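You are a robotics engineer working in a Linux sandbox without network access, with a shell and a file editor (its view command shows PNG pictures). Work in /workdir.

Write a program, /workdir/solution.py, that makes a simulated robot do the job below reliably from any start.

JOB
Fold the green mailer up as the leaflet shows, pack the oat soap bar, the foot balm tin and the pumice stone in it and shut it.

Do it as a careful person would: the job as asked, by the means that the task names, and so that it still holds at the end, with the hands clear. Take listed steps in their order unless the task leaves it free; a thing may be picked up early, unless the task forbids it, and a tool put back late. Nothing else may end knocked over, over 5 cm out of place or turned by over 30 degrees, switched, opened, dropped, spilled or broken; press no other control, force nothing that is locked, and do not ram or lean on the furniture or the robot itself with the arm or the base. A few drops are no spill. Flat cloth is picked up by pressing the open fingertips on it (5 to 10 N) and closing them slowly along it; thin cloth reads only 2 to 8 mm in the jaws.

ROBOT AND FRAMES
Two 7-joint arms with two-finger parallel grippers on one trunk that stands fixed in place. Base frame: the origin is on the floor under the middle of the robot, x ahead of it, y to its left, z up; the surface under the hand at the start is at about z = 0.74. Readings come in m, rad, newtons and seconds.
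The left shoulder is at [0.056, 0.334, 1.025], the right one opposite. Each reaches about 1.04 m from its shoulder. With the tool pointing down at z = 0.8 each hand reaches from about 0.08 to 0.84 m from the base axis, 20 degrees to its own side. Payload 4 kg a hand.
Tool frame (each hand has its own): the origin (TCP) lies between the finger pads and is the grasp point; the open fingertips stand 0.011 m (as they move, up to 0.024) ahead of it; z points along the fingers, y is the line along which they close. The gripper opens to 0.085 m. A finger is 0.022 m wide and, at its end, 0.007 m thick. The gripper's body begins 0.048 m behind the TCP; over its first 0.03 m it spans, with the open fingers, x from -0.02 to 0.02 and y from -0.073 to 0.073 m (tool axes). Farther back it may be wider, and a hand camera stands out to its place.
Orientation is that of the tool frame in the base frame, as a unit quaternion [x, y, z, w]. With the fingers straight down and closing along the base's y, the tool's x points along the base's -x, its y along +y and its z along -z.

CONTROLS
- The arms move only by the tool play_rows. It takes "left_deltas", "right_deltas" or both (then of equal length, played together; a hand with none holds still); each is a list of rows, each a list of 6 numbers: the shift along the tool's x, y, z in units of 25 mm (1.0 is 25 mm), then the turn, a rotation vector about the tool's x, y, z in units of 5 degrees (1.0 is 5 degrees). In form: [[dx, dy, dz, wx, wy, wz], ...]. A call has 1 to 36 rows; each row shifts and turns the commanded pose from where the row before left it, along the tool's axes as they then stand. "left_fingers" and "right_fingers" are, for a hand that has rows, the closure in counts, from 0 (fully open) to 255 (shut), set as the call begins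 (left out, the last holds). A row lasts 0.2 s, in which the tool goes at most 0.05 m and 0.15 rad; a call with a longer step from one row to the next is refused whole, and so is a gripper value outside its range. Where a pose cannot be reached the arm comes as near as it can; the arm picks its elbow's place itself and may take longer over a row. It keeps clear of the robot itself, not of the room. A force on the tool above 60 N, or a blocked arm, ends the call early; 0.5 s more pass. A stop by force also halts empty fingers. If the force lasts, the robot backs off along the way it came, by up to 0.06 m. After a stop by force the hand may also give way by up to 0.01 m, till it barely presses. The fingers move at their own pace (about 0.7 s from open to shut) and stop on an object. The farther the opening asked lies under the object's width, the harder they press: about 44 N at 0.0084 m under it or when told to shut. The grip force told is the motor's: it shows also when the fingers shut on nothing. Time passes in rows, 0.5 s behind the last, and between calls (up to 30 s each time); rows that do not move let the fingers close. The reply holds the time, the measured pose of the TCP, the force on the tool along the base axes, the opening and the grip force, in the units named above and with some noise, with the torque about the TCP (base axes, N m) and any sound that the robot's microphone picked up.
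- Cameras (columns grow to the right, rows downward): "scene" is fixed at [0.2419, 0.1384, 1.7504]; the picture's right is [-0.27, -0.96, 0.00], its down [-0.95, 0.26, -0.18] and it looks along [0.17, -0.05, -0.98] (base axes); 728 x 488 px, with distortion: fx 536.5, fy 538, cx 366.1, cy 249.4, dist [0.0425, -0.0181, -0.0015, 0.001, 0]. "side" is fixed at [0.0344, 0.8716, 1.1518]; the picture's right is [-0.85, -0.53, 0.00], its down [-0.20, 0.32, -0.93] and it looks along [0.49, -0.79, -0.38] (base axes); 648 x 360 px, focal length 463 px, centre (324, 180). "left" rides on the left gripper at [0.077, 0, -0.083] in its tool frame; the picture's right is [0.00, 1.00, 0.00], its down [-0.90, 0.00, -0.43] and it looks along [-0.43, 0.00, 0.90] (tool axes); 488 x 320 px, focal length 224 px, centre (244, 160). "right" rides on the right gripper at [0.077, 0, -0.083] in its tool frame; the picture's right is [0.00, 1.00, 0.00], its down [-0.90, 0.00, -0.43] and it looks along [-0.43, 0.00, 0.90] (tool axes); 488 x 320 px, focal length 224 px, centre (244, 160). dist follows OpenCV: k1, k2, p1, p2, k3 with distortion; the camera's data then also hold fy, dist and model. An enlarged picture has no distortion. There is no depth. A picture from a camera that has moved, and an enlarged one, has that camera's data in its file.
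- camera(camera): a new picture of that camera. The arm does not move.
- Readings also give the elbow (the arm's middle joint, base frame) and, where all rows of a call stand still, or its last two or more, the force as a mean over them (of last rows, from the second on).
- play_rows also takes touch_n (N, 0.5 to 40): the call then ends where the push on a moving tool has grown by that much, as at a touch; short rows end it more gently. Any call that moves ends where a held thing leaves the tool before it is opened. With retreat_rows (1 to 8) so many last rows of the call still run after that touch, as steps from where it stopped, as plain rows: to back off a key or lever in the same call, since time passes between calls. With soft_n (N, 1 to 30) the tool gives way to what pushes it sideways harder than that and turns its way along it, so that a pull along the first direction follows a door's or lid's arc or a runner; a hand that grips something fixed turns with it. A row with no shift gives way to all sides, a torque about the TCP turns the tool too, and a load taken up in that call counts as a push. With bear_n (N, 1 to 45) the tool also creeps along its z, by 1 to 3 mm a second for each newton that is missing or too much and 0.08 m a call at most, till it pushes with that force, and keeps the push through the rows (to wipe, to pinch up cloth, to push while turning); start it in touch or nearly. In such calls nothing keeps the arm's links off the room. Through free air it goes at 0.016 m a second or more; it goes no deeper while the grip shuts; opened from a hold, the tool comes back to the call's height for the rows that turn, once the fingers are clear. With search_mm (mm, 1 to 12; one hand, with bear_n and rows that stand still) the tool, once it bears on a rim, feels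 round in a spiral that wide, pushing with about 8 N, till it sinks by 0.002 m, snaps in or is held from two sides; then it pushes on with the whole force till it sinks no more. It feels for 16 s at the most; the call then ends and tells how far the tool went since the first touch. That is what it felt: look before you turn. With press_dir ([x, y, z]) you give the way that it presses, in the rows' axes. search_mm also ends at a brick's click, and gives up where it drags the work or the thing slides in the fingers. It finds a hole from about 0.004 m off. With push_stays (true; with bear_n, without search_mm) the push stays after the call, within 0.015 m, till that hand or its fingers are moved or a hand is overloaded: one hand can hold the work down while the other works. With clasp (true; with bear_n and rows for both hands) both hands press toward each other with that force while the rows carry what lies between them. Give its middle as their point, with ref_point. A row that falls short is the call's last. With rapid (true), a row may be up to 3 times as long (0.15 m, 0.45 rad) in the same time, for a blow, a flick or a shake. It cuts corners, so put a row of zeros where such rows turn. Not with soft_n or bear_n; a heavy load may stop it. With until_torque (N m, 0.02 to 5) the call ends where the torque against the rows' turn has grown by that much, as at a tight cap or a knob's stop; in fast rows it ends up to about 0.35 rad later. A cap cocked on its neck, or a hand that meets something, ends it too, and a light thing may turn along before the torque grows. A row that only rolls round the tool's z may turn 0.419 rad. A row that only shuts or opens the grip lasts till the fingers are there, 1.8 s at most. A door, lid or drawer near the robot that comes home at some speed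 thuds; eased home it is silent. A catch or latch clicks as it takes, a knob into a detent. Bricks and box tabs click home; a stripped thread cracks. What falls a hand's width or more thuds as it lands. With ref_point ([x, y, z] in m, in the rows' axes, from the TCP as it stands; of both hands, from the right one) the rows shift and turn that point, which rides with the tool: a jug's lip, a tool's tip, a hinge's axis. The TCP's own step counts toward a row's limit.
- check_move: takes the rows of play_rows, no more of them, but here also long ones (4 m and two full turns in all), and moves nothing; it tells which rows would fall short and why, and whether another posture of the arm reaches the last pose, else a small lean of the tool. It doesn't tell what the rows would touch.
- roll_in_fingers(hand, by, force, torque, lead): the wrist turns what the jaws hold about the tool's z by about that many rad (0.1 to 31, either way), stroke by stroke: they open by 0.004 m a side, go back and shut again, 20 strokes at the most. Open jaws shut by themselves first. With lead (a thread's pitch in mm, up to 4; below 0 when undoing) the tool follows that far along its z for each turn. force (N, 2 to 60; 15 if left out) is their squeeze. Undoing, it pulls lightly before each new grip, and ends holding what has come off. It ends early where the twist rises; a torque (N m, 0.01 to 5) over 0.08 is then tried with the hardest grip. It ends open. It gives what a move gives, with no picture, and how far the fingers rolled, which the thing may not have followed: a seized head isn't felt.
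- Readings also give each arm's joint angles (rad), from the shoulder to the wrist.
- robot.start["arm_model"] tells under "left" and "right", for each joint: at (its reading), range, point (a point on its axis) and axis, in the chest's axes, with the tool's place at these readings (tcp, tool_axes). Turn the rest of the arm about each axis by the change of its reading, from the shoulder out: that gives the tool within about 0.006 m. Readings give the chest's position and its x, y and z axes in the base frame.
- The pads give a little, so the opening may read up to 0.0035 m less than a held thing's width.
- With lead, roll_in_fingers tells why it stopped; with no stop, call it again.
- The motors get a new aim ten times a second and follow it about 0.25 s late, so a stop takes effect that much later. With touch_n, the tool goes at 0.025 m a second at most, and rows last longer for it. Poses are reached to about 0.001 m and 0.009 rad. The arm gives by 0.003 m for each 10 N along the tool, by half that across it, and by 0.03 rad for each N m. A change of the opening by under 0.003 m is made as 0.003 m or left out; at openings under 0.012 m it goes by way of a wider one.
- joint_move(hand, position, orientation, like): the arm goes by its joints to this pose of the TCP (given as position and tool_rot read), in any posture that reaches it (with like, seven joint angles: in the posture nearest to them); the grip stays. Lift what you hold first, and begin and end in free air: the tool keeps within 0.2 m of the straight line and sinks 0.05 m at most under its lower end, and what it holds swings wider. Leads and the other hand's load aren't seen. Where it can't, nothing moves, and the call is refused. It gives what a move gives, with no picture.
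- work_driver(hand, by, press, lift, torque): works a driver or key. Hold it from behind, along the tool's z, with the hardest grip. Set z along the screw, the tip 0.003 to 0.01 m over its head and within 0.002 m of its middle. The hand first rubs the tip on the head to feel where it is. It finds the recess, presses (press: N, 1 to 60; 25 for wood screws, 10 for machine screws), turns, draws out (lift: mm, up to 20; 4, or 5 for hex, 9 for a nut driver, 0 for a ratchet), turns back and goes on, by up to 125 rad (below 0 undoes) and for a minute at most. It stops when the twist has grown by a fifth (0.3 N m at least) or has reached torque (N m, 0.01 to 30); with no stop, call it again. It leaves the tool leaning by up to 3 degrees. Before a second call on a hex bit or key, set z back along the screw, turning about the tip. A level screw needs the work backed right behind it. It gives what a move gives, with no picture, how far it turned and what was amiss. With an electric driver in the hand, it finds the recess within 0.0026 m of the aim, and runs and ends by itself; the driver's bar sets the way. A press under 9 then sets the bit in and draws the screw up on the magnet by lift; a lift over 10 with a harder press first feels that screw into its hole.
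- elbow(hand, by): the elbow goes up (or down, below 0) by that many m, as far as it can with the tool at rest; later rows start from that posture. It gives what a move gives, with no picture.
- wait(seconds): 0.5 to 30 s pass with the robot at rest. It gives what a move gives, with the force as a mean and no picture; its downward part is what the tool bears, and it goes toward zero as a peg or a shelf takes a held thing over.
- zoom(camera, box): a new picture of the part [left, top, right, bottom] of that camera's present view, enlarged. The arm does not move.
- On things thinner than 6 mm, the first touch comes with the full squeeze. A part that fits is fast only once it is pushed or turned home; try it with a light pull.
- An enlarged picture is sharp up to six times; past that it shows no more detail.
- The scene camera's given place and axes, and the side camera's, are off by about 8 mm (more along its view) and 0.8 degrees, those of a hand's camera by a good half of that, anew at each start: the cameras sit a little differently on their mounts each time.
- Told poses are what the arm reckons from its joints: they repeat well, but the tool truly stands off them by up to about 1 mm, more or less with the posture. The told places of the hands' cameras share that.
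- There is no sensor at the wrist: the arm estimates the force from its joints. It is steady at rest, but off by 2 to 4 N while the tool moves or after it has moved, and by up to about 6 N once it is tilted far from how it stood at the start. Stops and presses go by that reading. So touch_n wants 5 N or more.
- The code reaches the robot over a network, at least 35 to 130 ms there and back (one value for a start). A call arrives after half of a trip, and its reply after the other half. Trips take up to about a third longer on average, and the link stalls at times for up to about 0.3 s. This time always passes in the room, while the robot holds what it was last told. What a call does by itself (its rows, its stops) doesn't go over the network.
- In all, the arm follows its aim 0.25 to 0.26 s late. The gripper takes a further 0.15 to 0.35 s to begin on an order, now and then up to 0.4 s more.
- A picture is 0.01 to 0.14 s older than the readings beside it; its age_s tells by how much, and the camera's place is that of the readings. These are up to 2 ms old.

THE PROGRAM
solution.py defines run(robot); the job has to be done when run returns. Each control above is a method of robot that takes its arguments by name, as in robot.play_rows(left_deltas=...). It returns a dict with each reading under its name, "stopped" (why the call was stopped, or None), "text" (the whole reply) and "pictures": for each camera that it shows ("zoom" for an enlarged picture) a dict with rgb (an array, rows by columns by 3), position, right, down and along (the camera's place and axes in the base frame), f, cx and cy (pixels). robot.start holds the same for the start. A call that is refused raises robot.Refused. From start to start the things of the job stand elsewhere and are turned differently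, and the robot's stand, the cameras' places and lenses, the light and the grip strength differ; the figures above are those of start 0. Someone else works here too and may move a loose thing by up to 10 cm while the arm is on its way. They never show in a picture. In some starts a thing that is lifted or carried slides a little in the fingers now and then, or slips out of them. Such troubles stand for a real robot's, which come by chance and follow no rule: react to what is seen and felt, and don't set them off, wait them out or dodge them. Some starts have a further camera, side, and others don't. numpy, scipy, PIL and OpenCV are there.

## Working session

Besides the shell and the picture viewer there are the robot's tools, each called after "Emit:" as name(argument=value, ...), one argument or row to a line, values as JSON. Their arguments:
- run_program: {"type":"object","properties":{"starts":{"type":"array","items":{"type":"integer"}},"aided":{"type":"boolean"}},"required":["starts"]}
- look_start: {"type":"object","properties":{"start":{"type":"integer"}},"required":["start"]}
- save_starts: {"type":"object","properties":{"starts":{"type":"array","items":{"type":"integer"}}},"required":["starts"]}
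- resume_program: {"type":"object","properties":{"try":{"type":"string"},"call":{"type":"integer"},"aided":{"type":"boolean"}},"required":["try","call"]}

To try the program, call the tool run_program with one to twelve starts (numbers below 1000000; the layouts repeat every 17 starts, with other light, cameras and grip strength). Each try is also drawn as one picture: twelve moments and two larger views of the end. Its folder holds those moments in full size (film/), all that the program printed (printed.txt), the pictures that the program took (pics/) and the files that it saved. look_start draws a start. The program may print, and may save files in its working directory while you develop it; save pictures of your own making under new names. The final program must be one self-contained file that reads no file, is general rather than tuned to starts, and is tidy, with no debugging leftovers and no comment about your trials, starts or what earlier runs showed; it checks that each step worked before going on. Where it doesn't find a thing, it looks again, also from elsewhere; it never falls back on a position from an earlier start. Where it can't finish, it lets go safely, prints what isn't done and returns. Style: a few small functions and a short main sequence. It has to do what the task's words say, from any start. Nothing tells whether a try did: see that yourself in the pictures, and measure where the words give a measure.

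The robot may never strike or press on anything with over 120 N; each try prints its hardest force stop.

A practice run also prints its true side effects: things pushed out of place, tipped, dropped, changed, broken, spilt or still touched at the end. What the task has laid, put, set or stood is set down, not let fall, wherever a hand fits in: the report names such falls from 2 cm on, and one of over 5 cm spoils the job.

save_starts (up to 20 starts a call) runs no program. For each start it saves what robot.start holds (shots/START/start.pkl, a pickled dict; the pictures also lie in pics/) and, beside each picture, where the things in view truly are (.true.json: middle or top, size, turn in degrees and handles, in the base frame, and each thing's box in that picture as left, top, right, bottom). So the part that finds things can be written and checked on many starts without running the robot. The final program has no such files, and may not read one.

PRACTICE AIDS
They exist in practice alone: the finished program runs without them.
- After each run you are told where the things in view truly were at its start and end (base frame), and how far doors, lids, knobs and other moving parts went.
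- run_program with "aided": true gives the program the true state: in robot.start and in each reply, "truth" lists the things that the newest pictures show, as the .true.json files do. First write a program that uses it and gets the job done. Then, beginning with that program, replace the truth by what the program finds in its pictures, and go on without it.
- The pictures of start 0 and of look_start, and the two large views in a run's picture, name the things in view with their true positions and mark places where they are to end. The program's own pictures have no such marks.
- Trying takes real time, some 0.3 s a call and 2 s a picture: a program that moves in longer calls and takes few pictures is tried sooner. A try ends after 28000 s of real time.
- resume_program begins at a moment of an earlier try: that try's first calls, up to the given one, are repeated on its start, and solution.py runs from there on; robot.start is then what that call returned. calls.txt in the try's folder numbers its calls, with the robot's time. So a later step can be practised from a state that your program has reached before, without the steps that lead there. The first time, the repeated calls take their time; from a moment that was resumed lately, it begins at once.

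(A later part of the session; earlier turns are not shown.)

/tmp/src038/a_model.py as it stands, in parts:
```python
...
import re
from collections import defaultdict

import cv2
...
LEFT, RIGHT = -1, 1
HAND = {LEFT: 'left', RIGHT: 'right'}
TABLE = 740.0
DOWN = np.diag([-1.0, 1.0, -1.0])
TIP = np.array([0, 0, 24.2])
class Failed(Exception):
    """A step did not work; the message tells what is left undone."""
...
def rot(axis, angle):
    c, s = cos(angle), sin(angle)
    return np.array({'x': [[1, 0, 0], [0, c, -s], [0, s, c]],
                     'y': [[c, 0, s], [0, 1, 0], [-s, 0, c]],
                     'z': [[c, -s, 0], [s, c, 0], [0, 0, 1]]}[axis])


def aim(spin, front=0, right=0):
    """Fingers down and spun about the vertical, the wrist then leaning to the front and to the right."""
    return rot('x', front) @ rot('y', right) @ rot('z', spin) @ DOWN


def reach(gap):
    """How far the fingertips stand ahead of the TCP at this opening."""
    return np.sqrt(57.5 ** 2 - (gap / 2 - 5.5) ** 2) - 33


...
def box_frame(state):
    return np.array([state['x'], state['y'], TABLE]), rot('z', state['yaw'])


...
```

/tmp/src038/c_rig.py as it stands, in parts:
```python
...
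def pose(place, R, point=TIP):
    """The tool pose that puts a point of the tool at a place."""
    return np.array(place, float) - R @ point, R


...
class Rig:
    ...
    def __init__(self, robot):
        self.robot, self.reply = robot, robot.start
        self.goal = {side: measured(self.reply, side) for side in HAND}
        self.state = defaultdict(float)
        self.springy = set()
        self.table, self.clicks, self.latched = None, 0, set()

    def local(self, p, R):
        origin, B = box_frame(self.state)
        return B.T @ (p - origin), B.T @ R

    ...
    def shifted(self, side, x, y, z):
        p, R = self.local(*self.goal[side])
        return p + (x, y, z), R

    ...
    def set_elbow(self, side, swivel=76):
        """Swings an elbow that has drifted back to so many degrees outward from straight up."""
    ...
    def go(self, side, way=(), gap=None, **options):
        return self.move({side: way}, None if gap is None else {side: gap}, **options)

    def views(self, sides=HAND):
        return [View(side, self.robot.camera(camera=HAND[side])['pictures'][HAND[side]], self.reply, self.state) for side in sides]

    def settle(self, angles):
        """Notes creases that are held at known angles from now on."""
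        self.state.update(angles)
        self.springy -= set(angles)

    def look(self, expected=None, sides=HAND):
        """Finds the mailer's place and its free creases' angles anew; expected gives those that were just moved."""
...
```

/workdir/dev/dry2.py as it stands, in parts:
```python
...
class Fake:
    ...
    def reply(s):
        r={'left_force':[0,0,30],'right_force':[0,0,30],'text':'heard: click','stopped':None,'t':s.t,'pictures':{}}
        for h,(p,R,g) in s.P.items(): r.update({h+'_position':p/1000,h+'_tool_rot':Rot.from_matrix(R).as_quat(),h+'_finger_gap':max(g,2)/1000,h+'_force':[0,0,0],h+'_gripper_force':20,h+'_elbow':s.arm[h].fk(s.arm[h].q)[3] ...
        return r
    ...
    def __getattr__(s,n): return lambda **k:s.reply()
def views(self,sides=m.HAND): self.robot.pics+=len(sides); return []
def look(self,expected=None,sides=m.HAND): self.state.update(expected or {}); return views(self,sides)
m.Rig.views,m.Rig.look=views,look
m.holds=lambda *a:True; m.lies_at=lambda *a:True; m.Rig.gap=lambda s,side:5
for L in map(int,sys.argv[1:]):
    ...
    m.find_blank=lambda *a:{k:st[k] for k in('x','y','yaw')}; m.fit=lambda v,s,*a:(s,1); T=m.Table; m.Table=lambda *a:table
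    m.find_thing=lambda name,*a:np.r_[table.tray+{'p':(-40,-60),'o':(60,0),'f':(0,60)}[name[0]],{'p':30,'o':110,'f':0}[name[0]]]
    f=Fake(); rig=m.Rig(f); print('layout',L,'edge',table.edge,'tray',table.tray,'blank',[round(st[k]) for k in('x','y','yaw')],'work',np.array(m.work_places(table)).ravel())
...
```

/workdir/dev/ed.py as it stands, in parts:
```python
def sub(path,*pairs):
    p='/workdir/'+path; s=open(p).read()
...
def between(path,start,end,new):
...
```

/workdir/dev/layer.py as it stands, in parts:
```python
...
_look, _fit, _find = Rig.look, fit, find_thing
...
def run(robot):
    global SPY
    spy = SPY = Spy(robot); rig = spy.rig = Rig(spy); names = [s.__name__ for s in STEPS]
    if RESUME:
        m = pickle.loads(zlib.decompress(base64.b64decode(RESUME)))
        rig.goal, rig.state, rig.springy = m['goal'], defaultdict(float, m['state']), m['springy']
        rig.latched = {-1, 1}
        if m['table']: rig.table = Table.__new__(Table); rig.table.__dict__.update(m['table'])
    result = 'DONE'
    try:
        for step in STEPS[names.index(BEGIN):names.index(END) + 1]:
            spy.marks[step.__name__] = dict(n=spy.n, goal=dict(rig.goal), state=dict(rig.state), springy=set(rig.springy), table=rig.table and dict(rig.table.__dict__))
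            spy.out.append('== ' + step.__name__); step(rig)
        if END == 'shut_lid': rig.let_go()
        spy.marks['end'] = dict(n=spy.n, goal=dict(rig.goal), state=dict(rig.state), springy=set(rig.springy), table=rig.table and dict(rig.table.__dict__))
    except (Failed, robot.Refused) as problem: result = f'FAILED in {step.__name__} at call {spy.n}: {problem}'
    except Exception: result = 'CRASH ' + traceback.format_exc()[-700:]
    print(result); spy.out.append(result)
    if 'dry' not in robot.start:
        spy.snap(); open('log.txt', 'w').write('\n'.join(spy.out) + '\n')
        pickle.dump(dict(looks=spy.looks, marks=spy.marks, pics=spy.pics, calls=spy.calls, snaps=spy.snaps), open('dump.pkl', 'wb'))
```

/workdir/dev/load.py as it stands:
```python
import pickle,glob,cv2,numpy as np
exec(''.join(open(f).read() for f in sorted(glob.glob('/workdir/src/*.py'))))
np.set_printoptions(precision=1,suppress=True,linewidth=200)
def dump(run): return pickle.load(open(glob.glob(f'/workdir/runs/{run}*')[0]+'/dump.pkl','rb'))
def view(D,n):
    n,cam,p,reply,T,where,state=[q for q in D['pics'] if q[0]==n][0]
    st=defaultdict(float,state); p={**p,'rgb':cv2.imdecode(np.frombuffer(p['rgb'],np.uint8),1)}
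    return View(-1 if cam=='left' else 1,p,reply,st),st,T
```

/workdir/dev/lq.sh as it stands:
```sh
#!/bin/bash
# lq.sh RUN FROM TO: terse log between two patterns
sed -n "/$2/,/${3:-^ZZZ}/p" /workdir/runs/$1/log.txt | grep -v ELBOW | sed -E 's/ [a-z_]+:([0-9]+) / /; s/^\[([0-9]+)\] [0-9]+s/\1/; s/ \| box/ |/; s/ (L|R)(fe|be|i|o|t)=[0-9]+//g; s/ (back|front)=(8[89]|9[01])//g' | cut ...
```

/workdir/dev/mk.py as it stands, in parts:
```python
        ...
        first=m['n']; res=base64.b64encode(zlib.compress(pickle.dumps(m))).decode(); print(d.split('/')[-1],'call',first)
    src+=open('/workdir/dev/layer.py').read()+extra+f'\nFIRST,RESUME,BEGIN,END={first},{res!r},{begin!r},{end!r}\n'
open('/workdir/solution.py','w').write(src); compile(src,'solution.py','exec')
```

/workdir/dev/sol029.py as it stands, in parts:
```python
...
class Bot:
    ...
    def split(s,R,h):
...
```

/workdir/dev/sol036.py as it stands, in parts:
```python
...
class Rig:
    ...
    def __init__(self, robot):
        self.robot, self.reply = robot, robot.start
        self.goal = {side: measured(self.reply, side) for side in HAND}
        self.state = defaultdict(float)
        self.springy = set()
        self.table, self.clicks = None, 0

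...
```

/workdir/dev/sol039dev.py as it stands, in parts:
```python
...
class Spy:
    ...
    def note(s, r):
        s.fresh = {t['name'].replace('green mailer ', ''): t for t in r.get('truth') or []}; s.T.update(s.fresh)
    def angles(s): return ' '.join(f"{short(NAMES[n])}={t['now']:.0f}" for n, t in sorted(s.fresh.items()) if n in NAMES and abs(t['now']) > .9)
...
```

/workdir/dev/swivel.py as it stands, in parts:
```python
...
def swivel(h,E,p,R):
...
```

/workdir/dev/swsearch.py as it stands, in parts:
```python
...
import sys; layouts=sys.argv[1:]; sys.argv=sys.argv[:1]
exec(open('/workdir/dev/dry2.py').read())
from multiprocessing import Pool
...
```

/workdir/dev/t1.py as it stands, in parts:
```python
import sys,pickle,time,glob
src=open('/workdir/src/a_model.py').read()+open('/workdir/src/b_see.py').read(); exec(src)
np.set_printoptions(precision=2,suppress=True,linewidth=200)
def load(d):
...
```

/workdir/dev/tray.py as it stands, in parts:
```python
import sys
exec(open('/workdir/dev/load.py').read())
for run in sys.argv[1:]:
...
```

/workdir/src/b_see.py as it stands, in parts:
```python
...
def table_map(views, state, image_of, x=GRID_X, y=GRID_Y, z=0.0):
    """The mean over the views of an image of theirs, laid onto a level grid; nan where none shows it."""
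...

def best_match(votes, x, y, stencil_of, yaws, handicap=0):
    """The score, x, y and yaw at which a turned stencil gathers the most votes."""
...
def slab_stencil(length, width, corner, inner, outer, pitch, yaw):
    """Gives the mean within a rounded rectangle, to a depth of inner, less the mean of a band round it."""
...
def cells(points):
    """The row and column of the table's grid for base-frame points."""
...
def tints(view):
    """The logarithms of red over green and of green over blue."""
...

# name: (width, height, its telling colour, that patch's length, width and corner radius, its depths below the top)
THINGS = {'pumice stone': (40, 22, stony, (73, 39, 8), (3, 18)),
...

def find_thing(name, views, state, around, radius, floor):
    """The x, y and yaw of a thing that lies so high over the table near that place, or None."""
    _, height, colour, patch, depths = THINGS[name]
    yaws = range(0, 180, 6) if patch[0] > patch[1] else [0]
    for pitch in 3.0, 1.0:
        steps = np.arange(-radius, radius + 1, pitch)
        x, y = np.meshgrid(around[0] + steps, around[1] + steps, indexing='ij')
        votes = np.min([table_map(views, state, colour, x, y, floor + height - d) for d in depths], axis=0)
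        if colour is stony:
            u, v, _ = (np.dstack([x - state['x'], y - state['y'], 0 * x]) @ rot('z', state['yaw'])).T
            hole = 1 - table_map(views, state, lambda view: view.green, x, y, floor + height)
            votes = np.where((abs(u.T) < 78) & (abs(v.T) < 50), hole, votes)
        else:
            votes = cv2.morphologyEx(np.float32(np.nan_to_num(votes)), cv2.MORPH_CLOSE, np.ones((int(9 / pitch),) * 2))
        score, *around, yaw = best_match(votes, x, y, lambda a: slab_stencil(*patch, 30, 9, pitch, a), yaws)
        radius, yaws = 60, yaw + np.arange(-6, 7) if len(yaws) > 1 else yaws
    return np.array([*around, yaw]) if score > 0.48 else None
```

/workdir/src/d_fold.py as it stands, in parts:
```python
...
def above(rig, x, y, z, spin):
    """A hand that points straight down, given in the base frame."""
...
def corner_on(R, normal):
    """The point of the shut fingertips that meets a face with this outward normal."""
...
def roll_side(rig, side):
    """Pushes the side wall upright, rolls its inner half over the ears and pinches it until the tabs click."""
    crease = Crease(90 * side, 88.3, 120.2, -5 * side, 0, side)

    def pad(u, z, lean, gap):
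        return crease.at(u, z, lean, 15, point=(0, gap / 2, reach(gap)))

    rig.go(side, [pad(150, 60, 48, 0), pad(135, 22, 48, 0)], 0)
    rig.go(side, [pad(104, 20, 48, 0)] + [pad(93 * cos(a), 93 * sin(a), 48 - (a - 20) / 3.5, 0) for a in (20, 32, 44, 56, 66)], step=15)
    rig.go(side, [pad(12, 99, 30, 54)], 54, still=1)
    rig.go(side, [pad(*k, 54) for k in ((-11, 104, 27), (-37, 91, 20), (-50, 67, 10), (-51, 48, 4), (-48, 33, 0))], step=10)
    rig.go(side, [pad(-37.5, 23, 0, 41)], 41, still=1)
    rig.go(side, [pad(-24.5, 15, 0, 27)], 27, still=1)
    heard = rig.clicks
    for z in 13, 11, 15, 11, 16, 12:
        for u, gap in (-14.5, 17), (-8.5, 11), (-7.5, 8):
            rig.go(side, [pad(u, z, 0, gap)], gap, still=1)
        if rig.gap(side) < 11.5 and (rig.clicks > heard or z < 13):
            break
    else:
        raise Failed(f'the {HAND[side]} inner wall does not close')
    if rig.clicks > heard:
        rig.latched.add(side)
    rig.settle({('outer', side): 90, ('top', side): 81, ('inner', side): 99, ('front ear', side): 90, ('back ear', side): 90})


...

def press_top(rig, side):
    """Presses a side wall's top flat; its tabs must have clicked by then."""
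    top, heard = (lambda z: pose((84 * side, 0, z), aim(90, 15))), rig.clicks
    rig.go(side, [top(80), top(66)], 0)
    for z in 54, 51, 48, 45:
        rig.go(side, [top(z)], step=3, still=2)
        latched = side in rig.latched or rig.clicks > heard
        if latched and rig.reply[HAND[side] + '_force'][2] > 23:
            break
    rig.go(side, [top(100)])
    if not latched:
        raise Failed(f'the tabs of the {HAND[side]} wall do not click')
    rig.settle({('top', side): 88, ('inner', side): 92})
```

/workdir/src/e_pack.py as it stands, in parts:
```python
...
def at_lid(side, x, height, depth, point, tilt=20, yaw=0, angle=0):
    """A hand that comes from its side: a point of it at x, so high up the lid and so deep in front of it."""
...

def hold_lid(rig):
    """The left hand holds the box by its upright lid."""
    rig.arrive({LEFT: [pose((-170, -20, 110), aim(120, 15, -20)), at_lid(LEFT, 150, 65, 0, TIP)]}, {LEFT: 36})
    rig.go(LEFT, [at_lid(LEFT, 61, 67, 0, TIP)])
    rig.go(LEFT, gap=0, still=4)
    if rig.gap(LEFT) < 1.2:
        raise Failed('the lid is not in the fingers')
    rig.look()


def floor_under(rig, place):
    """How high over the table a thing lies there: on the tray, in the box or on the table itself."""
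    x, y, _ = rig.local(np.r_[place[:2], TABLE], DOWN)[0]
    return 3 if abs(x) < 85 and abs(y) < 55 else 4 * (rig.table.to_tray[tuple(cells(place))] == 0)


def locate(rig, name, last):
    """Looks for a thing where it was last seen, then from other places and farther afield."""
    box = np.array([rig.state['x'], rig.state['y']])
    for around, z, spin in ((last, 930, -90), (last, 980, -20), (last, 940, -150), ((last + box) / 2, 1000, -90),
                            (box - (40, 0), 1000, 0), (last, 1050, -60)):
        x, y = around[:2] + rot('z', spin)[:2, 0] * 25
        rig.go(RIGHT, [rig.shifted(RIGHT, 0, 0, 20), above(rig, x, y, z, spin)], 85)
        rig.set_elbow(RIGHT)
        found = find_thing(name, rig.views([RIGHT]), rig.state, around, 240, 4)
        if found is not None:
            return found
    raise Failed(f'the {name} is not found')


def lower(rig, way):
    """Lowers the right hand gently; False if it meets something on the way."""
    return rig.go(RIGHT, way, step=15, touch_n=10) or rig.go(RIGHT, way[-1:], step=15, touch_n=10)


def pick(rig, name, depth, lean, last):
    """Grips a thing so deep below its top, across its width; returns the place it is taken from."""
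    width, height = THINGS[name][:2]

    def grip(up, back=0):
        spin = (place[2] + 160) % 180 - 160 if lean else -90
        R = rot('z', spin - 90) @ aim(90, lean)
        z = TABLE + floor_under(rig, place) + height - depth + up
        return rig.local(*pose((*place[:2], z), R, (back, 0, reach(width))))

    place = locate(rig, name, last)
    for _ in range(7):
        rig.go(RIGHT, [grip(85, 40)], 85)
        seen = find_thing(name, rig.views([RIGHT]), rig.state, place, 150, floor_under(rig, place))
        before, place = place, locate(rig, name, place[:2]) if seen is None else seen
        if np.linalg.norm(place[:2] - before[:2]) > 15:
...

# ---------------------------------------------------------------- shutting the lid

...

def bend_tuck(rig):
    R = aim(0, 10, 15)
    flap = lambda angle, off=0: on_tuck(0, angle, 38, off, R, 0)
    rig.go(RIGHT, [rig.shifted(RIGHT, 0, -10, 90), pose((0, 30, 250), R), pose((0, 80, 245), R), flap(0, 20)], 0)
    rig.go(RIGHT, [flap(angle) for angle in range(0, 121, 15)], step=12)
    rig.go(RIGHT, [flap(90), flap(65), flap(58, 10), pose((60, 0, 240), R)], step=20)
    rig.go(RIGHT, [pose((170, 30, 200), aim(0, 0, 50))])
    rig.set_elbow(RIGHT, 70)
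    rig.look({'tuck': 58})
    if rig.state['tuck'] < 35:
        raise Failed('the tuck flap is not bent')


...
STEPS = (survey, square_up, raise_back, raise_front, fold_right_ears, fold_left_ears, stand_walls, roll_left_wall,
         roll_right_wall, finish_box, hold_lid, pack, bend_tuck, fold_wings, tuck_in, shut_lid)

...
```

```bash
cd /workdir && python3 - <<'E'
exec(open('/workdir/dev/load.py').read())
for d in sorted(glob.glob('/workdir/runs/03[789]_*')):
    D=pickle.load(open(d+'/dump.pkl','rb')); M=D['marks']; T={}; s=d.split('/')[-1]+' '
    want={M[k]['n']+o:k[:9] for k,o in (('roll_right_wall',2),('finish_box',0),('hold_lid',0),('pack',0),('bend_tuck',0)) if k in M}
    for n,name,kw,r,truth in D['calls']:
        T.update({t['name'].replace('green mailer ',''):t for t in truth or []})
        for m in [m for m in want if m<=n]:
            s+=f"| {want.pop(m)} b{T['back wall']['now']:.0f} f{T['front wall']['now']:.0f} l{T['lid']['now']:.0f} "
    print(s)
E
W=200 dev/lq.sh 039_start11 '^== pack' '^== bend' | sed -n '/22[0-9] /,$p' | sed -E 's/ (lid|tuck)=[-0-9\/]+//g' | head -50
```

```text
037_start1 | roll_righ b87 f90 l-0 | finish_bo b87 f89 l-0 | hold_lid b87 f89 l-0 | pack b87 f89 l0 | bend_tuck b90 f89 l-0 
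037_start13 | roll_righ b88 f91 l3 | finish_bo b88 f89 l3 | hold_lid b88 f89 l3 | pack b88 f89 l3 | bend_tuck b89 f89 l1 
037_start3 | roll_righ b86 f90 l2 | finish_bo b87 f90 l2 | hold_lid b87 f90 l2 | pack b87 f90 l1 | bend_tuck b89 f89 l1 
037_start4 | roll_righ b88 f91 l6 | finish_bo b88 f89 l6 | hold_lid b88 f89 l6 | pack b88 f89 l4 | bend_tuck b89 f89 l1 
037_start9 | roll_righ b84 f90 l7 | finish_bo b87 f88 l7 | hold_lid b87 f89 l7 | pack b87 f89 l6 | bend_tuck b88 f89 l2 
038_start19 | roll_righ b87 f90 l4 | finish_bo b87 f89 l4 | hold_lid b87 f89 l4 | pack b87 f89 l2 | bend_tuck b89 f89 l1 
038_start22 | roll_righ b87 f90 l2 | finish_bo b87 f89 l2 | hold_lid b87 f89 l2 | pack b87 f89 l1 | bend_tuck b89 f89 l1 
038_start23 | roll_righ b88 f90 l7 | finish_bo b88 f89 l7 | hold_lid b88 f89 l6 | pack b88 f89 l5 | bend_tuck b89 f89 l2 
038_start24 | roll_righ b87 f90 l3 | finish_bo b87 f89 l3 | hold_lid b87 f89 l3 | pack b87 f89 l1 | bend_tuck b89 f89 l1 
038_start25 | roll_righ b87 f91 l9 | finish_bo b87 f90 l9 | hold_lid b87 f90 l9 | pack b87 f90 l8 | bend_tuck b89 f89 l2 
038_start27 | roll_righ b87 f89 l2 | finish_bo b87 f89 l2 | hold_lid b87 f89 l2 | pack b87 f89 l2 | bend_tuck b89 f89 l1 
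039_start11 | roll_righ b83 f83 l1 | finish_bo b83 f83 l1 | hold_lid b83 f83 l1 | pack b89 f89 l1 | bend_tuck b89 f89 l1 
039_start14 | roll_righ b83 f86 l2 | finish_bo b83 f85 l1 
039_start15 | roll_righ b87 f90 l3 | finish_bo b87 f89 l3 | hold_lid b87 f89 l3 | pack b89 f90 l2 | bend_tuck b89 f89 l1 
039_start16 | roll_righ b88 f88 l2 | finish_bo b88 f88 l2 | hold_lid b88 f89 l2 | pack b89 f89 l1 | bend_tuck b90 f89 l1 
039_start19 | roll_righ b87 f89 l2 | finish_bo b87 f89 l2 | hold_lid b87 f89 l2 | pack b89 f89 l1 | bend_tuck b89 f89 l0 
039_start23 | roll_righ b88 f90 l8 | finish_bo b88 f88 l8 | hold_lid b88 f88 l8 | pack b89 f89 l7 | bend_tuck b89 f89 l2 
039_start25 | roll_righ b87 f90 l5 | finish_bo b87 f89 l5 | hold_lid b87 f89 l5 | pack b89 f89 l4 | bend_tuck b89 f89 l2 
039_start27 | roll_righ b88 f89 l1 | finish_bo b88 f89 l1 | hold_lid b88 f89 l1 | pack b89 f89 l1 | bend_tuck b90 f89 l0 
220 |r [-14,2,34] F[1,-1,1] g0/28 | 446,212,-90
221 |r [15,3,11] F[2,0,0] g0/28 | 446,211,-90
222 |r [7,3,61] F[0,1,0] g0/28 | 446,211,-90
223 |r [0,-5,106] F[0,-1,0] g0/28 | 446,211,-90
   LOOK[225] err 0.7,-0.4,0.4 q0.97 0.2s
226 |r [375,-16,180] F[1,0,0] g85/0 | 446,212,-90
   FIND[227] foot balm tin [ 431. -137.    0.] true [ 431. -137.  754.] -92.0 tilt0
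228 |r [387,-17,111] F[0,-1,2] g85/0 | 446,212,-90
   FIND[229] foot balm tin [ 431. -137.    0.] true [ 431. -137.  754.] -92.0 tilt0
230 |r [347,-17,60] F[0,1,2] g66/0 | 446,212,-90
231 |r [347,-17,20] F[1,-1,2] g66/0 | 446,212,-90
232 |r [347,-17,16] F[1,-1,3] g48/22 | 446,212,-90
233 |r [347,-17,52] F[2,-1,-1] g48/22 | 446,212,-90
234 |r [151,-25,93] F[0,0,1] g43/0 | 446,211,-90
    > stopped in row 6 (right hand): the held thing left the tool; the commanded pose is now the measured one
235 |r [150,-24,94] F[2,0,1] g43/0 | 446,211,-90
236 |r [373,-17,179] F[0,1,0] g85/0 | 446,212,-90
   FIND[237] foot balm tin None true [412.  32. 751.] -84.0 tilt0
238 |r [356,6,228] F[1,0,1] g85/0 | 446,212,-90
   FIND[239] foot balm tin [411.  28.   0.] true [412.  32. 751.] -84.0 tilt0
240 |r [222,-36,107] F[1,0,1] g85/0 | 446,212,-90
   FIND[241] foot balm tin [412.  31.   0.] true [412.  32. 751.] -84.0 tilt0
242 |r [179,-35,55] F[1,0,1] g66/0 | 446,211,-90
243 |r [179,-36,15] F[-2,1,2] g66/0 | 446,211,-90
244 |r [179,-35,11] F[-1,0,1] g48/20 | 446,211,-90
245 |r [180,-35,46] F[0,-1,1] g48/20 | 446,211,-90
246 |r [150,-24,94] F[0,0,0] g48/19 | 446,211,-90
247 |r [44,-18,92] F[1,-2,0] g44/0 | 446,211,-90
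    > stopped in row 3 (right hand): the held thing left the tool; the commanded pose is now the measured one
248 |r [-1,-14,94] F[2,-1,1] g44/0 | 446,211,-90
249 |r [204,-35,180] F[0,-2,2] g85/0 | 446,211,-90
   FIND[251] foot balm tin [423.  69.   0.] true [422.  70. 751.] -78.0 tilt0
252 |r [181,-23,106] F[1,-2,3] g85/0 | 446,211,-90
   FIND[253] foot balm tin [423.  70.   0.] true [422.  70. 751.] -78.0 tilt0
254 |r [140,-23,55] F[2,0,1] g66/0 | 446,211,-90
255 |r [141,-24,15] F[-1,1,3] g66/0 | 446,211,-90
256 |r [141,-24,11] F[-1,1,3] g47/20 | 446,211,-90
257 |r [140,-24,47] F[1,-1,0] g47/20 | 446,211,-90
258 |r [150,-24,94] F[1,0,0] g47/20 | 446,211,-90
259 |r [-2,-14,93] F[1,-1,2] g47/19 | 446,211,-90
260 |r [-2,-14,15] F[1,0,2] g47/19 | 446,211,-90
261 |r [-2,-14,16] F[-1,2,0] g52/0 | 444,211,-90
262 |r [-2,-18,96] F[1,0,2] g52/0 | 445,211,-90
263 |r [0,-5,105] F[2,0,1] g0/34 | 446,211,-90
   LOOK[265] err 0.5,-0.5,0.2 q0.98 0.1s
== bend_tuck
```

```bash
cd /workdir && for d in runs/039_*; do echo "$(basename $d)"; W=200 dev/lq.sh $(basename $d) '^== tuck_in' '^== shut' | grep -E '^[0-9]' | tail -3 | sed -E 's/ g[0-9]+\/[0-9]+//g; s/ Rw=88//' | cut -c1-120 | head -2; done; W=200 dev/lq.sh 039_start27 '^== shut' | cut -c1-130 | head -12;  for d in runs/039_*; do grep -hE 'LOOK.*(R|L)w=' $d/log.txt | grep -oE '(R|L)w=[-0-9/]+' | tr '\n' ' '; echo; done
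```

```text
039_start11
319 |r [-60,-46,97] F[-2,-7,0] | 449,214,-90 Lw=151 lid=45 tuck=114
320 |l [-60,-15,83] F[0,4,1] |r [-57,-54,69] F[-2,-4,2] | 450,217,-88 Lw=150 lid=64 tuck=119
039_start14
039_start15
289 |r [-59,-46,98] F[1,-6,0] | 485,216,-90 Lw=151 lid=45 tuck=114
290 |l [-60,-14,84] F[3,4,1] |r [-56,-53,71] F[-1,-3,2] | 491,223,-83 Lw=149 lid=65 tuck=113
039_start16
298 |r [-59,-46,97] F[2,-4,-1] | 463,212,-88 Lw=151 lid=44 tuck=113
299 |l [-59,-14,83] F[2,3,6] |r [-57,-54,68] F[1,-4,1] | 463,215,-85 Lw=150 lid=64 tuck=121
039_start19
297 |r [-59,-46,98] F[-2,-6,0] | 455,210,-88 Lw=146 lid=46 tuck=112
298 |l [-60,-15,84] F[4,6,1] |r [-56,-54,70] F[-1,-5,0] | 457,210,-86 Lw=145 lid=65 tuck=114
039_start23
295 |r [-60,-46,98] F[-1,-6,1] | 462,218,-90 Lw=153 lid=46 tuck=112
296 |l [-60,-15,83] F[1,7,1] |r [-56,-53,70] F[-1,-5,2] | 470,226,-82 Lw=151 lid=65 tuck=114
039_start25
295 |r [-59,-45,99] F[-2,-6,-2] | 474,218,-89 Lw=154 lid=45 tuck=114
296 |l [-59,-15,83] F[1,1,3] |r [-56,-53,71] F[-1,-5,0] | 477,223,-83 Lw=152 lid=65 tuck=118
039_start27
296 |r [-58,-45,96] F[-3,-5,3] | 474,218,-91 Lw=154 lid=45 tuck=118
297 |l [-58,-15,83] F[6,5,1] |r [-55,-52,69] F[-3,-3,3] | 478,225,-85 Lw=152 lid=64 tuck=120
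== shut_lid
301 |r [-15,-21,102] F[1,2,4] g0/25 | 478,225,-85 Lw=152 lid=65 Rw=88 tuck=104
302 |l [-62,-14,87] F[4,3,-2] g24/1 | 477,225,-85 Lw=143 lid=65 Rw=88 tuck=104
303 |l [-143,-14,86] F[5,4,-4] g24/0 | 477,225,-85 Lw=93 lid=66 Rw=88 tuck=104
304 |r [-14,-26,89] F[-1,0,5] g0/25 | 475,223,-86 Lw=93 lid=74 Rw=88 tuck=102
    > stopped in row 6 (right hand): the force on the tool changed by as much as was asked; the commanded pose now lies on the row
305 |r [-16,-29,89] F[0,2,7] g0/25 | 472,226,-85 Lw=93 lid=74 Rw=88 tuck=102
306 |l [-202,-15,86] F[5,4,-2] g24/0 |r [29,-61,150] F[0,1,1] g0/26 | 467,221,-84 Lw=93 lid=73 Rw=88 tuck=102
   LOOK[308] err -0.5,1.6,0.1 q0.99 0.2s lid=74/73 tuck=92/102
309 |r [-17,-29,62] F[-3,0,7] g0/26 | 467,221,-84 Lw=93 lid=91 Rw=89 tuck=88
310 |r [-17,-30,87] F[-2,0,0] g0/25 | 467,221,-84 Lw=93 lid=91 Rw=89 tuck=88
311 |l [-202,-14,86] F[4,4,-2] g24/0 |r [28,-61,150] F[-2,0,0] g0/24 | 467,221,-84 Lw=93 lid=91 Rw=89 tuck=88
Rw=50/66 Lw=86/79 

Rw=59/66 Lw=68/77 
Rw=68/66 Lw=80/76 
Rw=65/66 Lw=77/76 
Rw=59/68 Lw=67/79 
Rw=63/67 Lw=70/81 
Rw=68/64 Lw=74/79 
```

```bash
cd /workdir && cat > /tmp/e.py <<'E'
exec(open('/workdir/dev/ed.py').read())
sub('src/a_model.py','from collections import defaultdict\n','from collections import defaultdict, namedtuple\n')
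sub('src/c_rig.py','self.table, self.clicks, self.latched = None, 0, set()','self.table, self.clicks = None, 0')
sub('src/d_fold.py','''    if rig.clicks > heard:
        rig.latched.add(side)
''','',
'''    rig.look()
    for side in RIGHT, LEFT:
        press_top(rig, side)
''','''    rig.look()
    for force in 23, 38:
        for side in RIGHT, LEFT:
            press_top(rig, side, force)
        if rig.clicks >= 4:
            return
    raise Failed('the four tabs of the side walls do not click')
''')
between('src/d_fold.py','def press_top(rig, side):',None,'''def press_top(rig, side, force):
    top = lambda z: pose((84 * side, 0, z), aim(90, 15))
    rig.go(side, [top(80), top(66)], 0)
    for z in 54, 51, 48, 45:
        rig.go(side, [top(z)], step=3, still=2)
        if rig.reply[HAND[side] + '_force'][2] > force:
            break
    rig.go(side, [top(100)])
    rig.settle({('top', side): 88, ('inner', side): 92})
''')
between('src/b_see.py','# name: (width, height',None,'''# The patch is where a thing shows its telling colour (length, width, corner radius), at these depths below its top.
# The side is that of the wall beside which it is packed; grip is how far down the fingers take it.
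Thing = namedtuple('Thing', 'name width height colour patch depths side grip')
THINGS = (Thing('oat soap bar', 44, 23, brown, (69, 18, 1), (0,), RIGHT, 17),
          Thing('pumice stone', 40, 22, stony, (73, 39, 8), (3, 18), LEFT, 17),
          Thing('foot balm tin', 48, 21, purple, (48, 48, 24), (0, 5), 0, 10))
INSIDE = np.dstack(np.meshgrid(np.arange(-78, 79, 2), np.arange(-50, 51, 2), [0]))


def find_thing(thing, views, state, around, radius, floor):
    """The x, y and yaw of a thing that lies so high over the table near that place, or None."""
    yaws = range(0, 180, 6) if thing.side else [0]
    for pitch in 3.0, 1.0:
        steps = np.arange(-radius, radius + 1, pitch)
        x, y = np.meshgrid(around[0] + steps, around[1] + steps, indexing='ij')
        votes = np.min([table_map(views, state, thing.colour, x, y, floor + thing.height - d) for d in thing.depths], axis=0)
        if thing.colour is not stony:
            votes = cv2.morphologyEx(np.float32(np.nan_to_num(votes)), cv2.MORPH_CLOSE, np.ones((int(9 / pitch),) * 2))
        score, *around, yaw = best_match(votes, x, y, lambda a: slab_stencil(*thing.patch, 30, 9, pitch, a), yaws)
        radius, yaws = 60, yaw + np.arange(-6, 7) if thing.side else yaws
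    return np.array([*around, yaw]) if score > 0.48 else None


def contents(view, state):
    """A map of the tints inside the box."""
    origin, B = box_frame(state)
    x, y, _ = np.moveaxis(origin + INSIDE @ B.T, 2, 0)
    return np.dstack([table_map([view], state, lambda _: tint, x, y, 15) for tint in tints(view)])


def newcomer(before, after):
    """The box-frame x and y of what is new in the second map of the box's contents, or None."""
    changed = np.uint8(np.linalg.norm(np.nan_to_num(after - before), axis=2) > 0.16)
    changed = cv2.morphologyEx(changed, cv2.MORPH_OPEN, np.ones((6, 6))) > 0
    return INSIDE[changed].mean(0)[:2] if changed.sum() > 120 else None
''')
sub('src/e_pack.py','''at_lid(LEFT, 150, 65, 0, TIP)]}, {LEFT: 36})''','''at_lid(LEFT, 150, 65, 0, TIP)]}, {LEFT: 50})''',
'''        raise Failed('the lid is not in the fingers')
    rig.look()
''','''        raise Failed('the lid is not in the fingers')
''')
between('src/e_pack.py','def floor_under(rig, place):','# ---------------------------------------------------------------- shutting','''def floor_under(rig, place):
    """How high over the table a thing lies there, on the tray or beside it."""
    return 4 * (rig.table.to_tray[tuple(cells(place))] == 0)


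def holds(rig, thing):
    return abs(rig.gap(RIGHT) - thing.width + 0.5) < 3 and rig.reply['right_gripper_force'] > 5


def lower(rig, way):
    """Lowers the right hand gently; False if it meets something on the way."""
    return rig.go(RIGHT, way, step=15, touch_n=10) or rig.go(RIGHT, way[-1:], step=15, touch_n=10)


def drag(rig, start, end):
    """The shut fingertips press on a thing that lies where it cannot be gripped and slide it along."""
    R = aim(90, 8)
    at = lambda z: pose((*start, z), R, corner_on(R, (0, 0, 1)))
    rig.go(RIGHT, [at(100)], 0, still=1)
    if not rig.go(RIGHT, [at(14)], step=15, touch_n=8):
        rig.go(RIGHT, [rig.shifted(RIGHT, 0, 0, -3), rig.shifted(RIGHT, *np.subtract(end, start), -3)], step=6, still=1)
    rig.go(RIGHT, [rig.shifted(RIGHT, 0, 0, 70)], step=20)


def locate(rig, thing, last):
    """Looks for a thing where it was last seen, then from other places and farther afield."""
    box = np.array([rig.state['x'], rig.state['y']])
    for around, z, spin in ((last, 930, -90), (last, 980, -20), (last, 940, -150), ((last + box) / 2, 1000, -90),
                            (box - (40, 0), 1000, 0), (last, 1050, -60)):
        x, y = around[:2] + rot('z', spin)[:2, 0] * 25
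        rig.go(RIGHT, [rig.shifted(RIGHT, 0, 0, 20), above(rig, x, y, z, spin)], 85)
        rig.set_elbow(RIGHT)
        found = find_thing(thing, rig.views([RIGHT]), rig.state, around, 240, 4)
        if found is not None:
            return found
    raise Failed(f'the {thing.name} is not found')


def pick(rig, thing, last):
    """Grips a thing across its width and lifts it; returns the place it is taken from."""
    def grip(up, back=0):
        R = rot('z', (place[2] + 160) % 180 - 250) @ aim(90, 14) if thing.side else aim(-90)
        z = TABLE + floor_under(rig, place) + thing.height - thing.grip + up
        return rig.local(*pose((*place[:2], z), R, (back, 0, reach(thing.width))))

    place = locate(rig, thing, last)
    for _ in range(7):
        x, y, _ = rig.local(np.r_[place[:2], TABLE], DOWN)[0]
        if 88 < x < 155 and abs(y) < 110:
            drag(rig, (x, y), (175, min(y, -10)))
            place = locate(rig, thing, place[:2])
        rig.go(RIGHT, [grip(85, 40)], 85)
        seen = find_thing(thing, rig.views([RIGHT]), rig.state, place, 150, floor_under(rig, place))
        before, place = place, locate(rig, thing, place[:2]) if seen is None else seen
        if np.linalg.norm(place[:2] - before[:2]) > 15:
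            continue
        rig.go(RIGHT, [grip(85), grip(40)], thing.width + 18, still=1)
        if lower(rig, [grip(0)]):
            rig.go(RIGHT, gap=thing.width - 5, still=4)
        if holds(rig, thing):
            rig.go(RIGHT, [grip(35)], step=20)
            if holds(rig, thing):
                return place[:2]
        rig.go(RIGHT, gap=thing.width + 18, still=2)
        rig.go(RIGHT, [grip(60)])
    raise Failed(f'the {thing.name} cannot be picked up')


def over_floor(thing, up, dx=0, dy=0):
    """The pose that holds a thing so far from where it is set down: as near to its wall as the fingers allow."""
    x, y, R = (thing.side * (44 - thing.width / 2), 3, aim(90, 14)) if thing.side else (0, -14, aim(0))
    return pose((x + dx, y + dy, 3 + thing.height - thing.grip + up), R, (0, 0, reach(thing.width)))


def carry(rig, thing):
    aside = 170 - 22 * thing.side
    rig.go(RIGHT, [over_floor(thing, 40, aside + 25, -15), over_floor(thing, 80, aside - 15, -10)])
    if holds(rig, thing):
        rig.go(RIGHT, [over_floor(thing, 80, 0, -5 * abs(thing.side))])


def take_up(rig, thing, place):
    """Slides a thing that has fallen into the box to where the fingers fit beside it, and grips it again."""
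    dx, gap = -8 * thing.side, thing.width + (14 if thing.side else 5)
    p, R = over_floor(thing, 0, dx)
    room = (p + R[:, 2] * reach(thing.width))[:2]
    if np.linalg.norm(place - room) > 3:
        drag(rig, place, room)
    rig.go(RIGHT, [over_floor(thing, 80, dx, -5)], gap, still=1)
    lower(rig, [over_floor(thing, 50, dx), over_floor(thing, 1, dx)])
    rig.go(RIGHT, gap=thing.width - 5, still=4)
    if holds(rig, thing):
        rig.go(RIGHT, [over_floor(thing, 12, dx), over_floor(thing, 12)], step=8)
    else:
        rig.go(RIGHT, gap=gap, still=2)


def set_down(rig, thing):
    """Lowers a thing to the floor and pushes it, if it is a bar, to just short of its wall. False if it was lost."""
    lower(rig, [over_floor(thing, 45)] * int(rig.goal[RIGHT][0][2] > TABLE + 90) + [over_floor(thing, 0.5)])
    held = holds(rig, thing)
    rig.go(RIGHT, gap=thing.width + 4, still=3)
    rig.go(RIGHT, [rig.shifted(RIGHT, 0, -4, 30 if thing.side else 80)], step=15)
    if held and thing.side:
        pusher = lambda x, z: pose((thing.side * x, 3, z), aim(90, 14))
        rig.go(RIGHT, [pusher(29 - thing.width, 34)], 0, still=2)
        rig.go(RIGHT, [pusher(29 - thing.width, 10), pusher(15.5, 10)], step=12, still=2)
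        rig.go(RIGHT, [pusher(8, 10), pusher(8, 60)], step=20)
    return held


def look_in(rig):
    rig.go(RIGHT, [rig.shifted(RIGHT, 0, -5, max(0, TABLE + 120 - rig.goal[RIGHT][0][2]))])
    rig.go(RIGHT, [pose((0, 12, 125), aim(90))], 0)
    return contents(rig.look()[-1], rig.state)


def stow(rig, thing, before):
    """Brings a thing to its place in the box, also after it has slipped. Takes and returns the box's contents."""
    last, place = rig.table.tray, None
    for attempt in range(7):
        if place is None:
            last = (pick(rig, thing, last) + (rig.state['x'], rig.state['y'] - 120)) / 2
            carry(rig, thing)
        else:
            take_up(rig, thing, place)
        placed = holds(rig, thing) and set_down(rig, thing)
        after = look_in(rig)
        place = newcomer(before, after)
        if place is not None and (attempt > 3 or placed and abs(place[0] - 50 * thing.side) < 9):
            return after
    raise Failed(f'the {thing.name} does not get into the box')


def pack(rig):
    """The two bars go to the side walls, leaving room for the lid's wings; the tin goes between them."""
    inside = look_in(rig)
    for thing in THINGS:
        inside = stow(rig, thing, inside)


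''')
sub('dev/layer.py','''def find_thing(name, views, state, around, radius, floor):
    f = _find(name, views, state, around, radius, floor); t = SPY.T.get(name)''','''_new = newcomer
def newcomer(before, after):
    f = _new(before, after); b = SPY.T.get('green mailer'); o = ''
    for th in THINGS:
        t = SPY.T.get(th.name)
        if t and b:
            c = rot('z', -b['yaw']) @ (1000 * np.array(t['centre']) - (1000 * b['centre'][0], 1000 * b['centre'][1], 740))
            if abs(c[0]) < 220: o += f" {th.name[:4]}{c.round().astype(int).tolist()}y{(t['yaw'] - b['yaw']) % 180:.0f}t{t['tilt']}"
    SPY.out.append(f"   NEW[{SPY.n}] {f}{o}"); return f
def find_thing(thing, views, state, around, radius, floor):
    name = thing.name; f = _find(thing, views, state, around, radius, floor); t = SPY.T.get(name)''',
'        rig.latched = {-1, 1}\n','        rig.clicks = 4\n')
sub('dev/dry2.py','m.lies_at=lambda *a:True;','m.contents=lambda *a:0; _it=__import__("itertools").cycle([(50,0),(-50,0),(0,0)]); m.newcomer=lambda *a:next(_it);',
'return []\n','return [0]\n','lambda name,*a:np.r_[table.tray','lambda th,*a:np.r_[table.tray',
'[name[0]],{','[th.name[0]],{',"0}[name[0]]]","0}[th.name[0]]]")
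E
python3 /tmp/e.py && python3 dev/dry2.py 1 3 2>&1 | cut -c1-300; cat > dev/newc.py <<'E'
import sys
exec(open('/workdir/dev/load.py').read())
ims=[]
for d in sorted(sum((glob.glob(f'/workdir/runs/{a}*') for a in sys.argv[1:]),[])):
    D=pickle.load(open(d+'/dump.pkl','rb')); prev=None; s=d.split('/')[-1]; row=[]
    for q in D['pics']:
        if q[1]=='right' and q[5].startswith(('lies_at','look_in')):
            v,st,T=view(D,q[0]); st=defaultdict(float,[l for l in D['looks'] if l[0]==q[0]][0][4]); c=contents(v,st)
            if prev is not None:
                b=T['green mailer']; P=[(rot('z',-b['yaw'])@(1000*(np.array(T[t.name]['centre'])-b['centre'])))[:2] for t in THINGS]
                n=newcomer(prev,c); s+=f" {n}" + ('' if n is None else f" err{min((n-p for p in P),key=np.linalg.norm)}")
                row.append(np.uint8(np.linalg.norm(np.nan_to_num(c-prev),axis=2).clip(0,.5)*510)[::-1])
            prev=c
    print(s); ims+=row
while len(ims)%8: ims.append(ims[0]*0)
cv2.imwrite('/tmp/m.png',cv2.resize(np.vstack([np.hstack(ims[i:i+8]) for i in range(0,len(ims),8)]),None,fx=1.6,fy=1.6))
E
python3 dev/newc.py 038 039
```

```text
layout 1 edge 224.0 tray [412. -32.] blank [368, 275, -120] work [409. 295. 477. 295.]
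   -> [429. 315. -94.]   -> [409. 295. -90.]   -> [477. 295. -90.]
   t=410 calls=202 pics=86 elbows=19
   left {'raise_back': 'j6=2.04@21', 'roll_left_wall': 'sw=113@60 j7=3.03@66'}
   right {'fold_wings': 'sw=115@187', 'tuck_in': 'sw=111@188'}
layout 3 edge 372.0 tray [ 612. -188.] blank [559, 157, -29] work [432. 215. 517. 215.]
   -> [472. 215. -55.]   -> [432. 215. -81.]   -> [432. 215. -90.]   -> [517. 215. -90.]
   t=414 calls=205 pics=88 elbows=18
   left {'raise_back': 'j6=2.10@24'}
   right {'pack': 'j4=-0.03@158 sw=159@158 err7@146 j6=2.03@152 j7=3.08@137', 'bend_tuck': 'j4=-1.63@162 err5@159 sw=-76@162 j6=2.02@162', 'fold_wings': 'j4=-1.43@190 j6=2.01@189 sw=-59@190 j7=3.08@186', 'tuck_in': 'j4=-1.71@199 sw=-123@199 j6=2.01@195 j7=3.18@199', 'shut_lid': 'j4=-1.29@205 j7=3.03
038_start19 [54.9  8.2] err[1.9 3.2] [ 0.7 -8.3] err[1.7 6.7]
038_start22 [54.5  8.8] err[2.3 1.7] [-1.5 -8.6] err[1.7 6.3]
038_start23 [54.6 10.4] err[2.5 5.3] [ 0.3 -7.5] err[1.6 6.5]
038_start24 [55.   8.4] err[2.9 4.3] [-1.  -9.1] err[1.3 6.9]
038_start25 [56.1  9.6] err[1.1 3.6] [ 0.6 -6.7] err[2.6 7.3]
038_start27 [53.9  8.5] err[2.9 3.5] [-4.1 -9.9] err[2.2 6.9]
039_start11 [52.8  8.8] err[3.8 4.8] [ -0.2 -10.1] err[1.8 4.9]
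039_start14
039_start15 [52.4  9.6] err[3.4 4.6] [-0.1 -9. ] err[1.9 6. ]
039_start16 [53.7  8.6] err[2.7 4.6] [ -0.  -11.7] err[3.  6.3]
039_start19 [52.8  8.5] err[3.8 3.5] [ 0.9 -8.8] err[1.9 6.2]
039_start23 [54. 11.] err[3. 1.] [-0.3 -8. ] err[2. 6.]
039_start25 [52.6  9.5] err[2.5 4.4] [-0.3 -7.9] err[2.  7.1]
039_start27 [52.  10.2] err[4.  4.2] [-2.4 -8.2] err[2.6 6.8]
```

View /tmp/m.png

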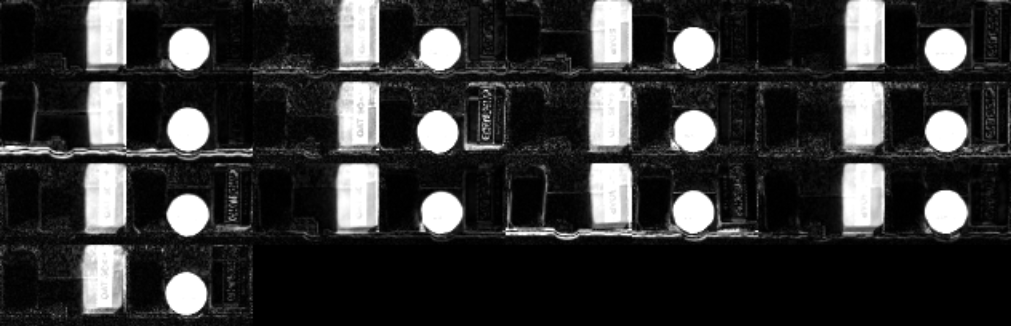

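```bash
cd /workdir && sed -i 's/lambda _: tint, x, y, 15)/lambda _: tint, x, y, 19)/' src/b_see.py && sed 's/^        return s.reply()\n    def joint_move//; s/        s.n+=1$/        s.n+=1; (s.step=="pack") and print(s.n-1,sys._getframe(4).f_code.co_name,s.arm["right"].q,s.P["right"][0].round())/' dev/dry2.py > /tmp/dry3.py && python3 /tmp/dry3.py 3 2>&1 | sed -n '3,34p' | cut -c1-120; python3 - <<'E'
exec(open('/workdir/dev/load.py').read())
np.set_printoptions(precision=2)
for run in '037_start3','039_start25':
    D=dump(run); a,b=D['marks']['pack']['n'],D['marks']['bend_tuck']['n']
    Q=np.array([c[3]['right_joint angles'] for c in D['calls'] if a<c[0]<=b]); print(run,Q.min(0),Q.max(0))
E
```

```text
112 look_in [ 0.41  1.17 -1.27  1.22  1.35  1.44  1.58] [506. 126. 863.]
113 locate [ 0.88  1.35 -1.26 -0.03  1.26  1.8   2.29] [529. 210. 889.]
114 pick [ 0.72  1.42 -1.14 -1.26  1.59  2.03  2.14] [ 612. -213.  930.]
115 pick [ 0.71  1.56 -1.11 -1.06  1.54  1.82  2.3 ] [ 683. -219.  866.]
116 lower [ 0.79  1.65 -1.13 -1.12  1.5   1.78  2.24] [ 670. -183.  811.]
117 pick [ 0.8   1.71 -1.16 -1.15  1.46  1.73  2.23] [ 670. -183.  771.]
118 pick [ 0.8   1.71 -1.16 -1.15  1.46  1.73  2.23] [ 670. -183.  771.]
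119 carry [ 0.79  1.66 -1.14 -1.13  1.49  1.77  2.24] [ 670. -183.  806.]
120 carry [ 1.35  1.67 -1.03 -1.5   1.39  1.85  3.22] [505.  55. 850.]
121 lower [ 1.32  1.6  -1.05 -1.    1.34  1.76  2.77] [510. 188. 850.]
122 set_down [ 1.33  1.72 -1.1  -1.04  1.28  1.66  2.77] [515. 188. 771.]
123 set_down [ 1.33  1.72 -1.1  -1.04  1.28  1.66  2.77] [515. 188. 771.]
124 set_down [ 1.33  1.68 -1.08 -1.04  1.3   1.7   2.78] [511. 188. 801.]
125 set_down [ 1.29  1.65 -1.08 -0.84  1.3   1.66  2.63] [514. 225. 797.]
126 set_down [ 1.33  1.71 -1.09 -1.01  1.28  1.66  2.75] [514. 194. 773.]
127 look_in [ 1.31  1.63 -1.07 -0.94  1.32  1.71  2.72] [514. 202. 823.]
128 look_in [ 1.31  1.57 -1.05 -0.92  1.34  1.76  2.72] [509. 202. 860.]
129 locate [ 0.88  1.35 -1.24 -0.03  1.25  1.8   2.29] [529. 210. 889.]
130 pick [ 0.72  1.42 -1.13 -1.26  1.58  2.04  2.14] [ 612. -213.  930.]
131 pick [ 0.71  1.59 -1.1  -1.39  1.71  2.11  1.29] [ 543. -265.  866.]
132 lower [ 0.7   1.66 -1.16 -1.27  1.59  2.05  1.13] [ 577. -245.  811.]
133 pick [ 0.71  1.72 -1.19 -1.29  1.54  2.    1.12] [ 577. -245.  771.]
134 pick [ 0.71  1.72 -1.19 -1.29  1.54  2.    1.12] [ 577. -245.  771.]
135 carry [ 0.7   1.67 -1.16 -1.27  1.58  2.04  1.13] [ 577. -245.  806.]
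136 carry [ 1.31  1.72 -0.94 -1.49  1.31  1.94  3.19] [505.  57. 850.]
137 lower [ 1.25  1.58 -0.97 -0.75  1.24  1.75  2.58] [510. 234. 850.]
138 set_down [ 1.27  1.7  -1.   -0.8   1.19  1.66  2.58] [515. 234. 770.]
139 set_down [ 1.27  1.7  -1.   -0.8   1.19  1.66  2.58] [515. 234. 770.]
140 set_down [ 1.27  1.66 -0.99 -0.8   1.21  1.7   2.59] [511. 234. 800.]
141 set_down [ 1.3   1.7  -0.99 -0.98  1.21  1.74  2.72] [514. 199. 797.]
142 set_down [ 1.28  1.71 -1.   -0.85  1.2   1.68  2.62] [514. 225. 773.]
143 look_in [ 1.27  1.64 -0.98 -0.86  1.23  1.74  2.65] [514. 218. 823.]
037_start3 [-0.36  1.05 -1.48  0.48  0.99  1.41 -0.09] [ 0.69  1.43 -1.17  1.37  1.54  1.79  1.77]
039_start25 [-0.37  0.9  -1.63  0.74  0.9   1.38 -0.17] [ 0.67  1.43 -1.29  1.84  1.58  1.72  1.59]
```

```bash
cd /workdir && sed -i 's/pose((0, 12, 125), aim(90))/pose((-30, 10, 125), aim(90, 0, 18))/; s/    R = aim(90, 8)$/    R = aim(90, 10, 12)/' src/e_pack.py && python3 dev/dry2.py 1 3 10 13 2>&1 | grep -E 'right|t=' | cut -c1-300; python3 dev/mk.py dev
```

```text
   t=408 calls=202 pics=86 elbows=18
   right {'fold_wings': 'sw=115@187', 'tuck_in': 'sw=110@188'}
   t=422 calls=205 pics=88 elbows=22
   right {'fold_wings': 'sw=110@187'}
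   t=409 calls=199 pics=84 elbows=21
   right {'fold_wings': 'sw=111@180', 'tuck_in': 'w0=-0.09@188'}
   t=414 calls=202 pics=86 elbows=21
   right {'fold_wings': 'sw=110@184'}
```

```bash
cd /workdir && cat > dev/drops.py <<'E'

_carry = carry; DROPPED = set()
def carry(rig, thing):
    if thing.name in DROPPED: return _carry(rig, thing)
    DROPPED.add(thing.name); i = THINGS.index(thing)
    k = (int(rig.table.tray[0] / 4 + rig.table.tray[1] / 4) + 3 * i) % 8
    x = (130, 108, 88, 70, 52, 35, 10, 60)[k]; x0 = thing.side * (44 - thing.width / 2); aside = 170 - 22 * thing.side
    rig.go(RIGHT, [over_floor(thing, 40, aside + 25, -15), over_floor(thing, 80, aside - 15, -10), over_floor(thing, 80, x - x0, -8)])
    rig.robot.out.append(f'   DROP {thing.name} at {x}')
    rig.go(RIGHT, [over_floor(thing, 80, x - x0 - 30, -6)], thing.width + 10, step=15)
    rig.go(RIGHT, gap=thing.width - 5, still=2)
E
python3 dev/mk.py dev; cat dev/drops.py >> solution.py
```

```text
(no output)
```

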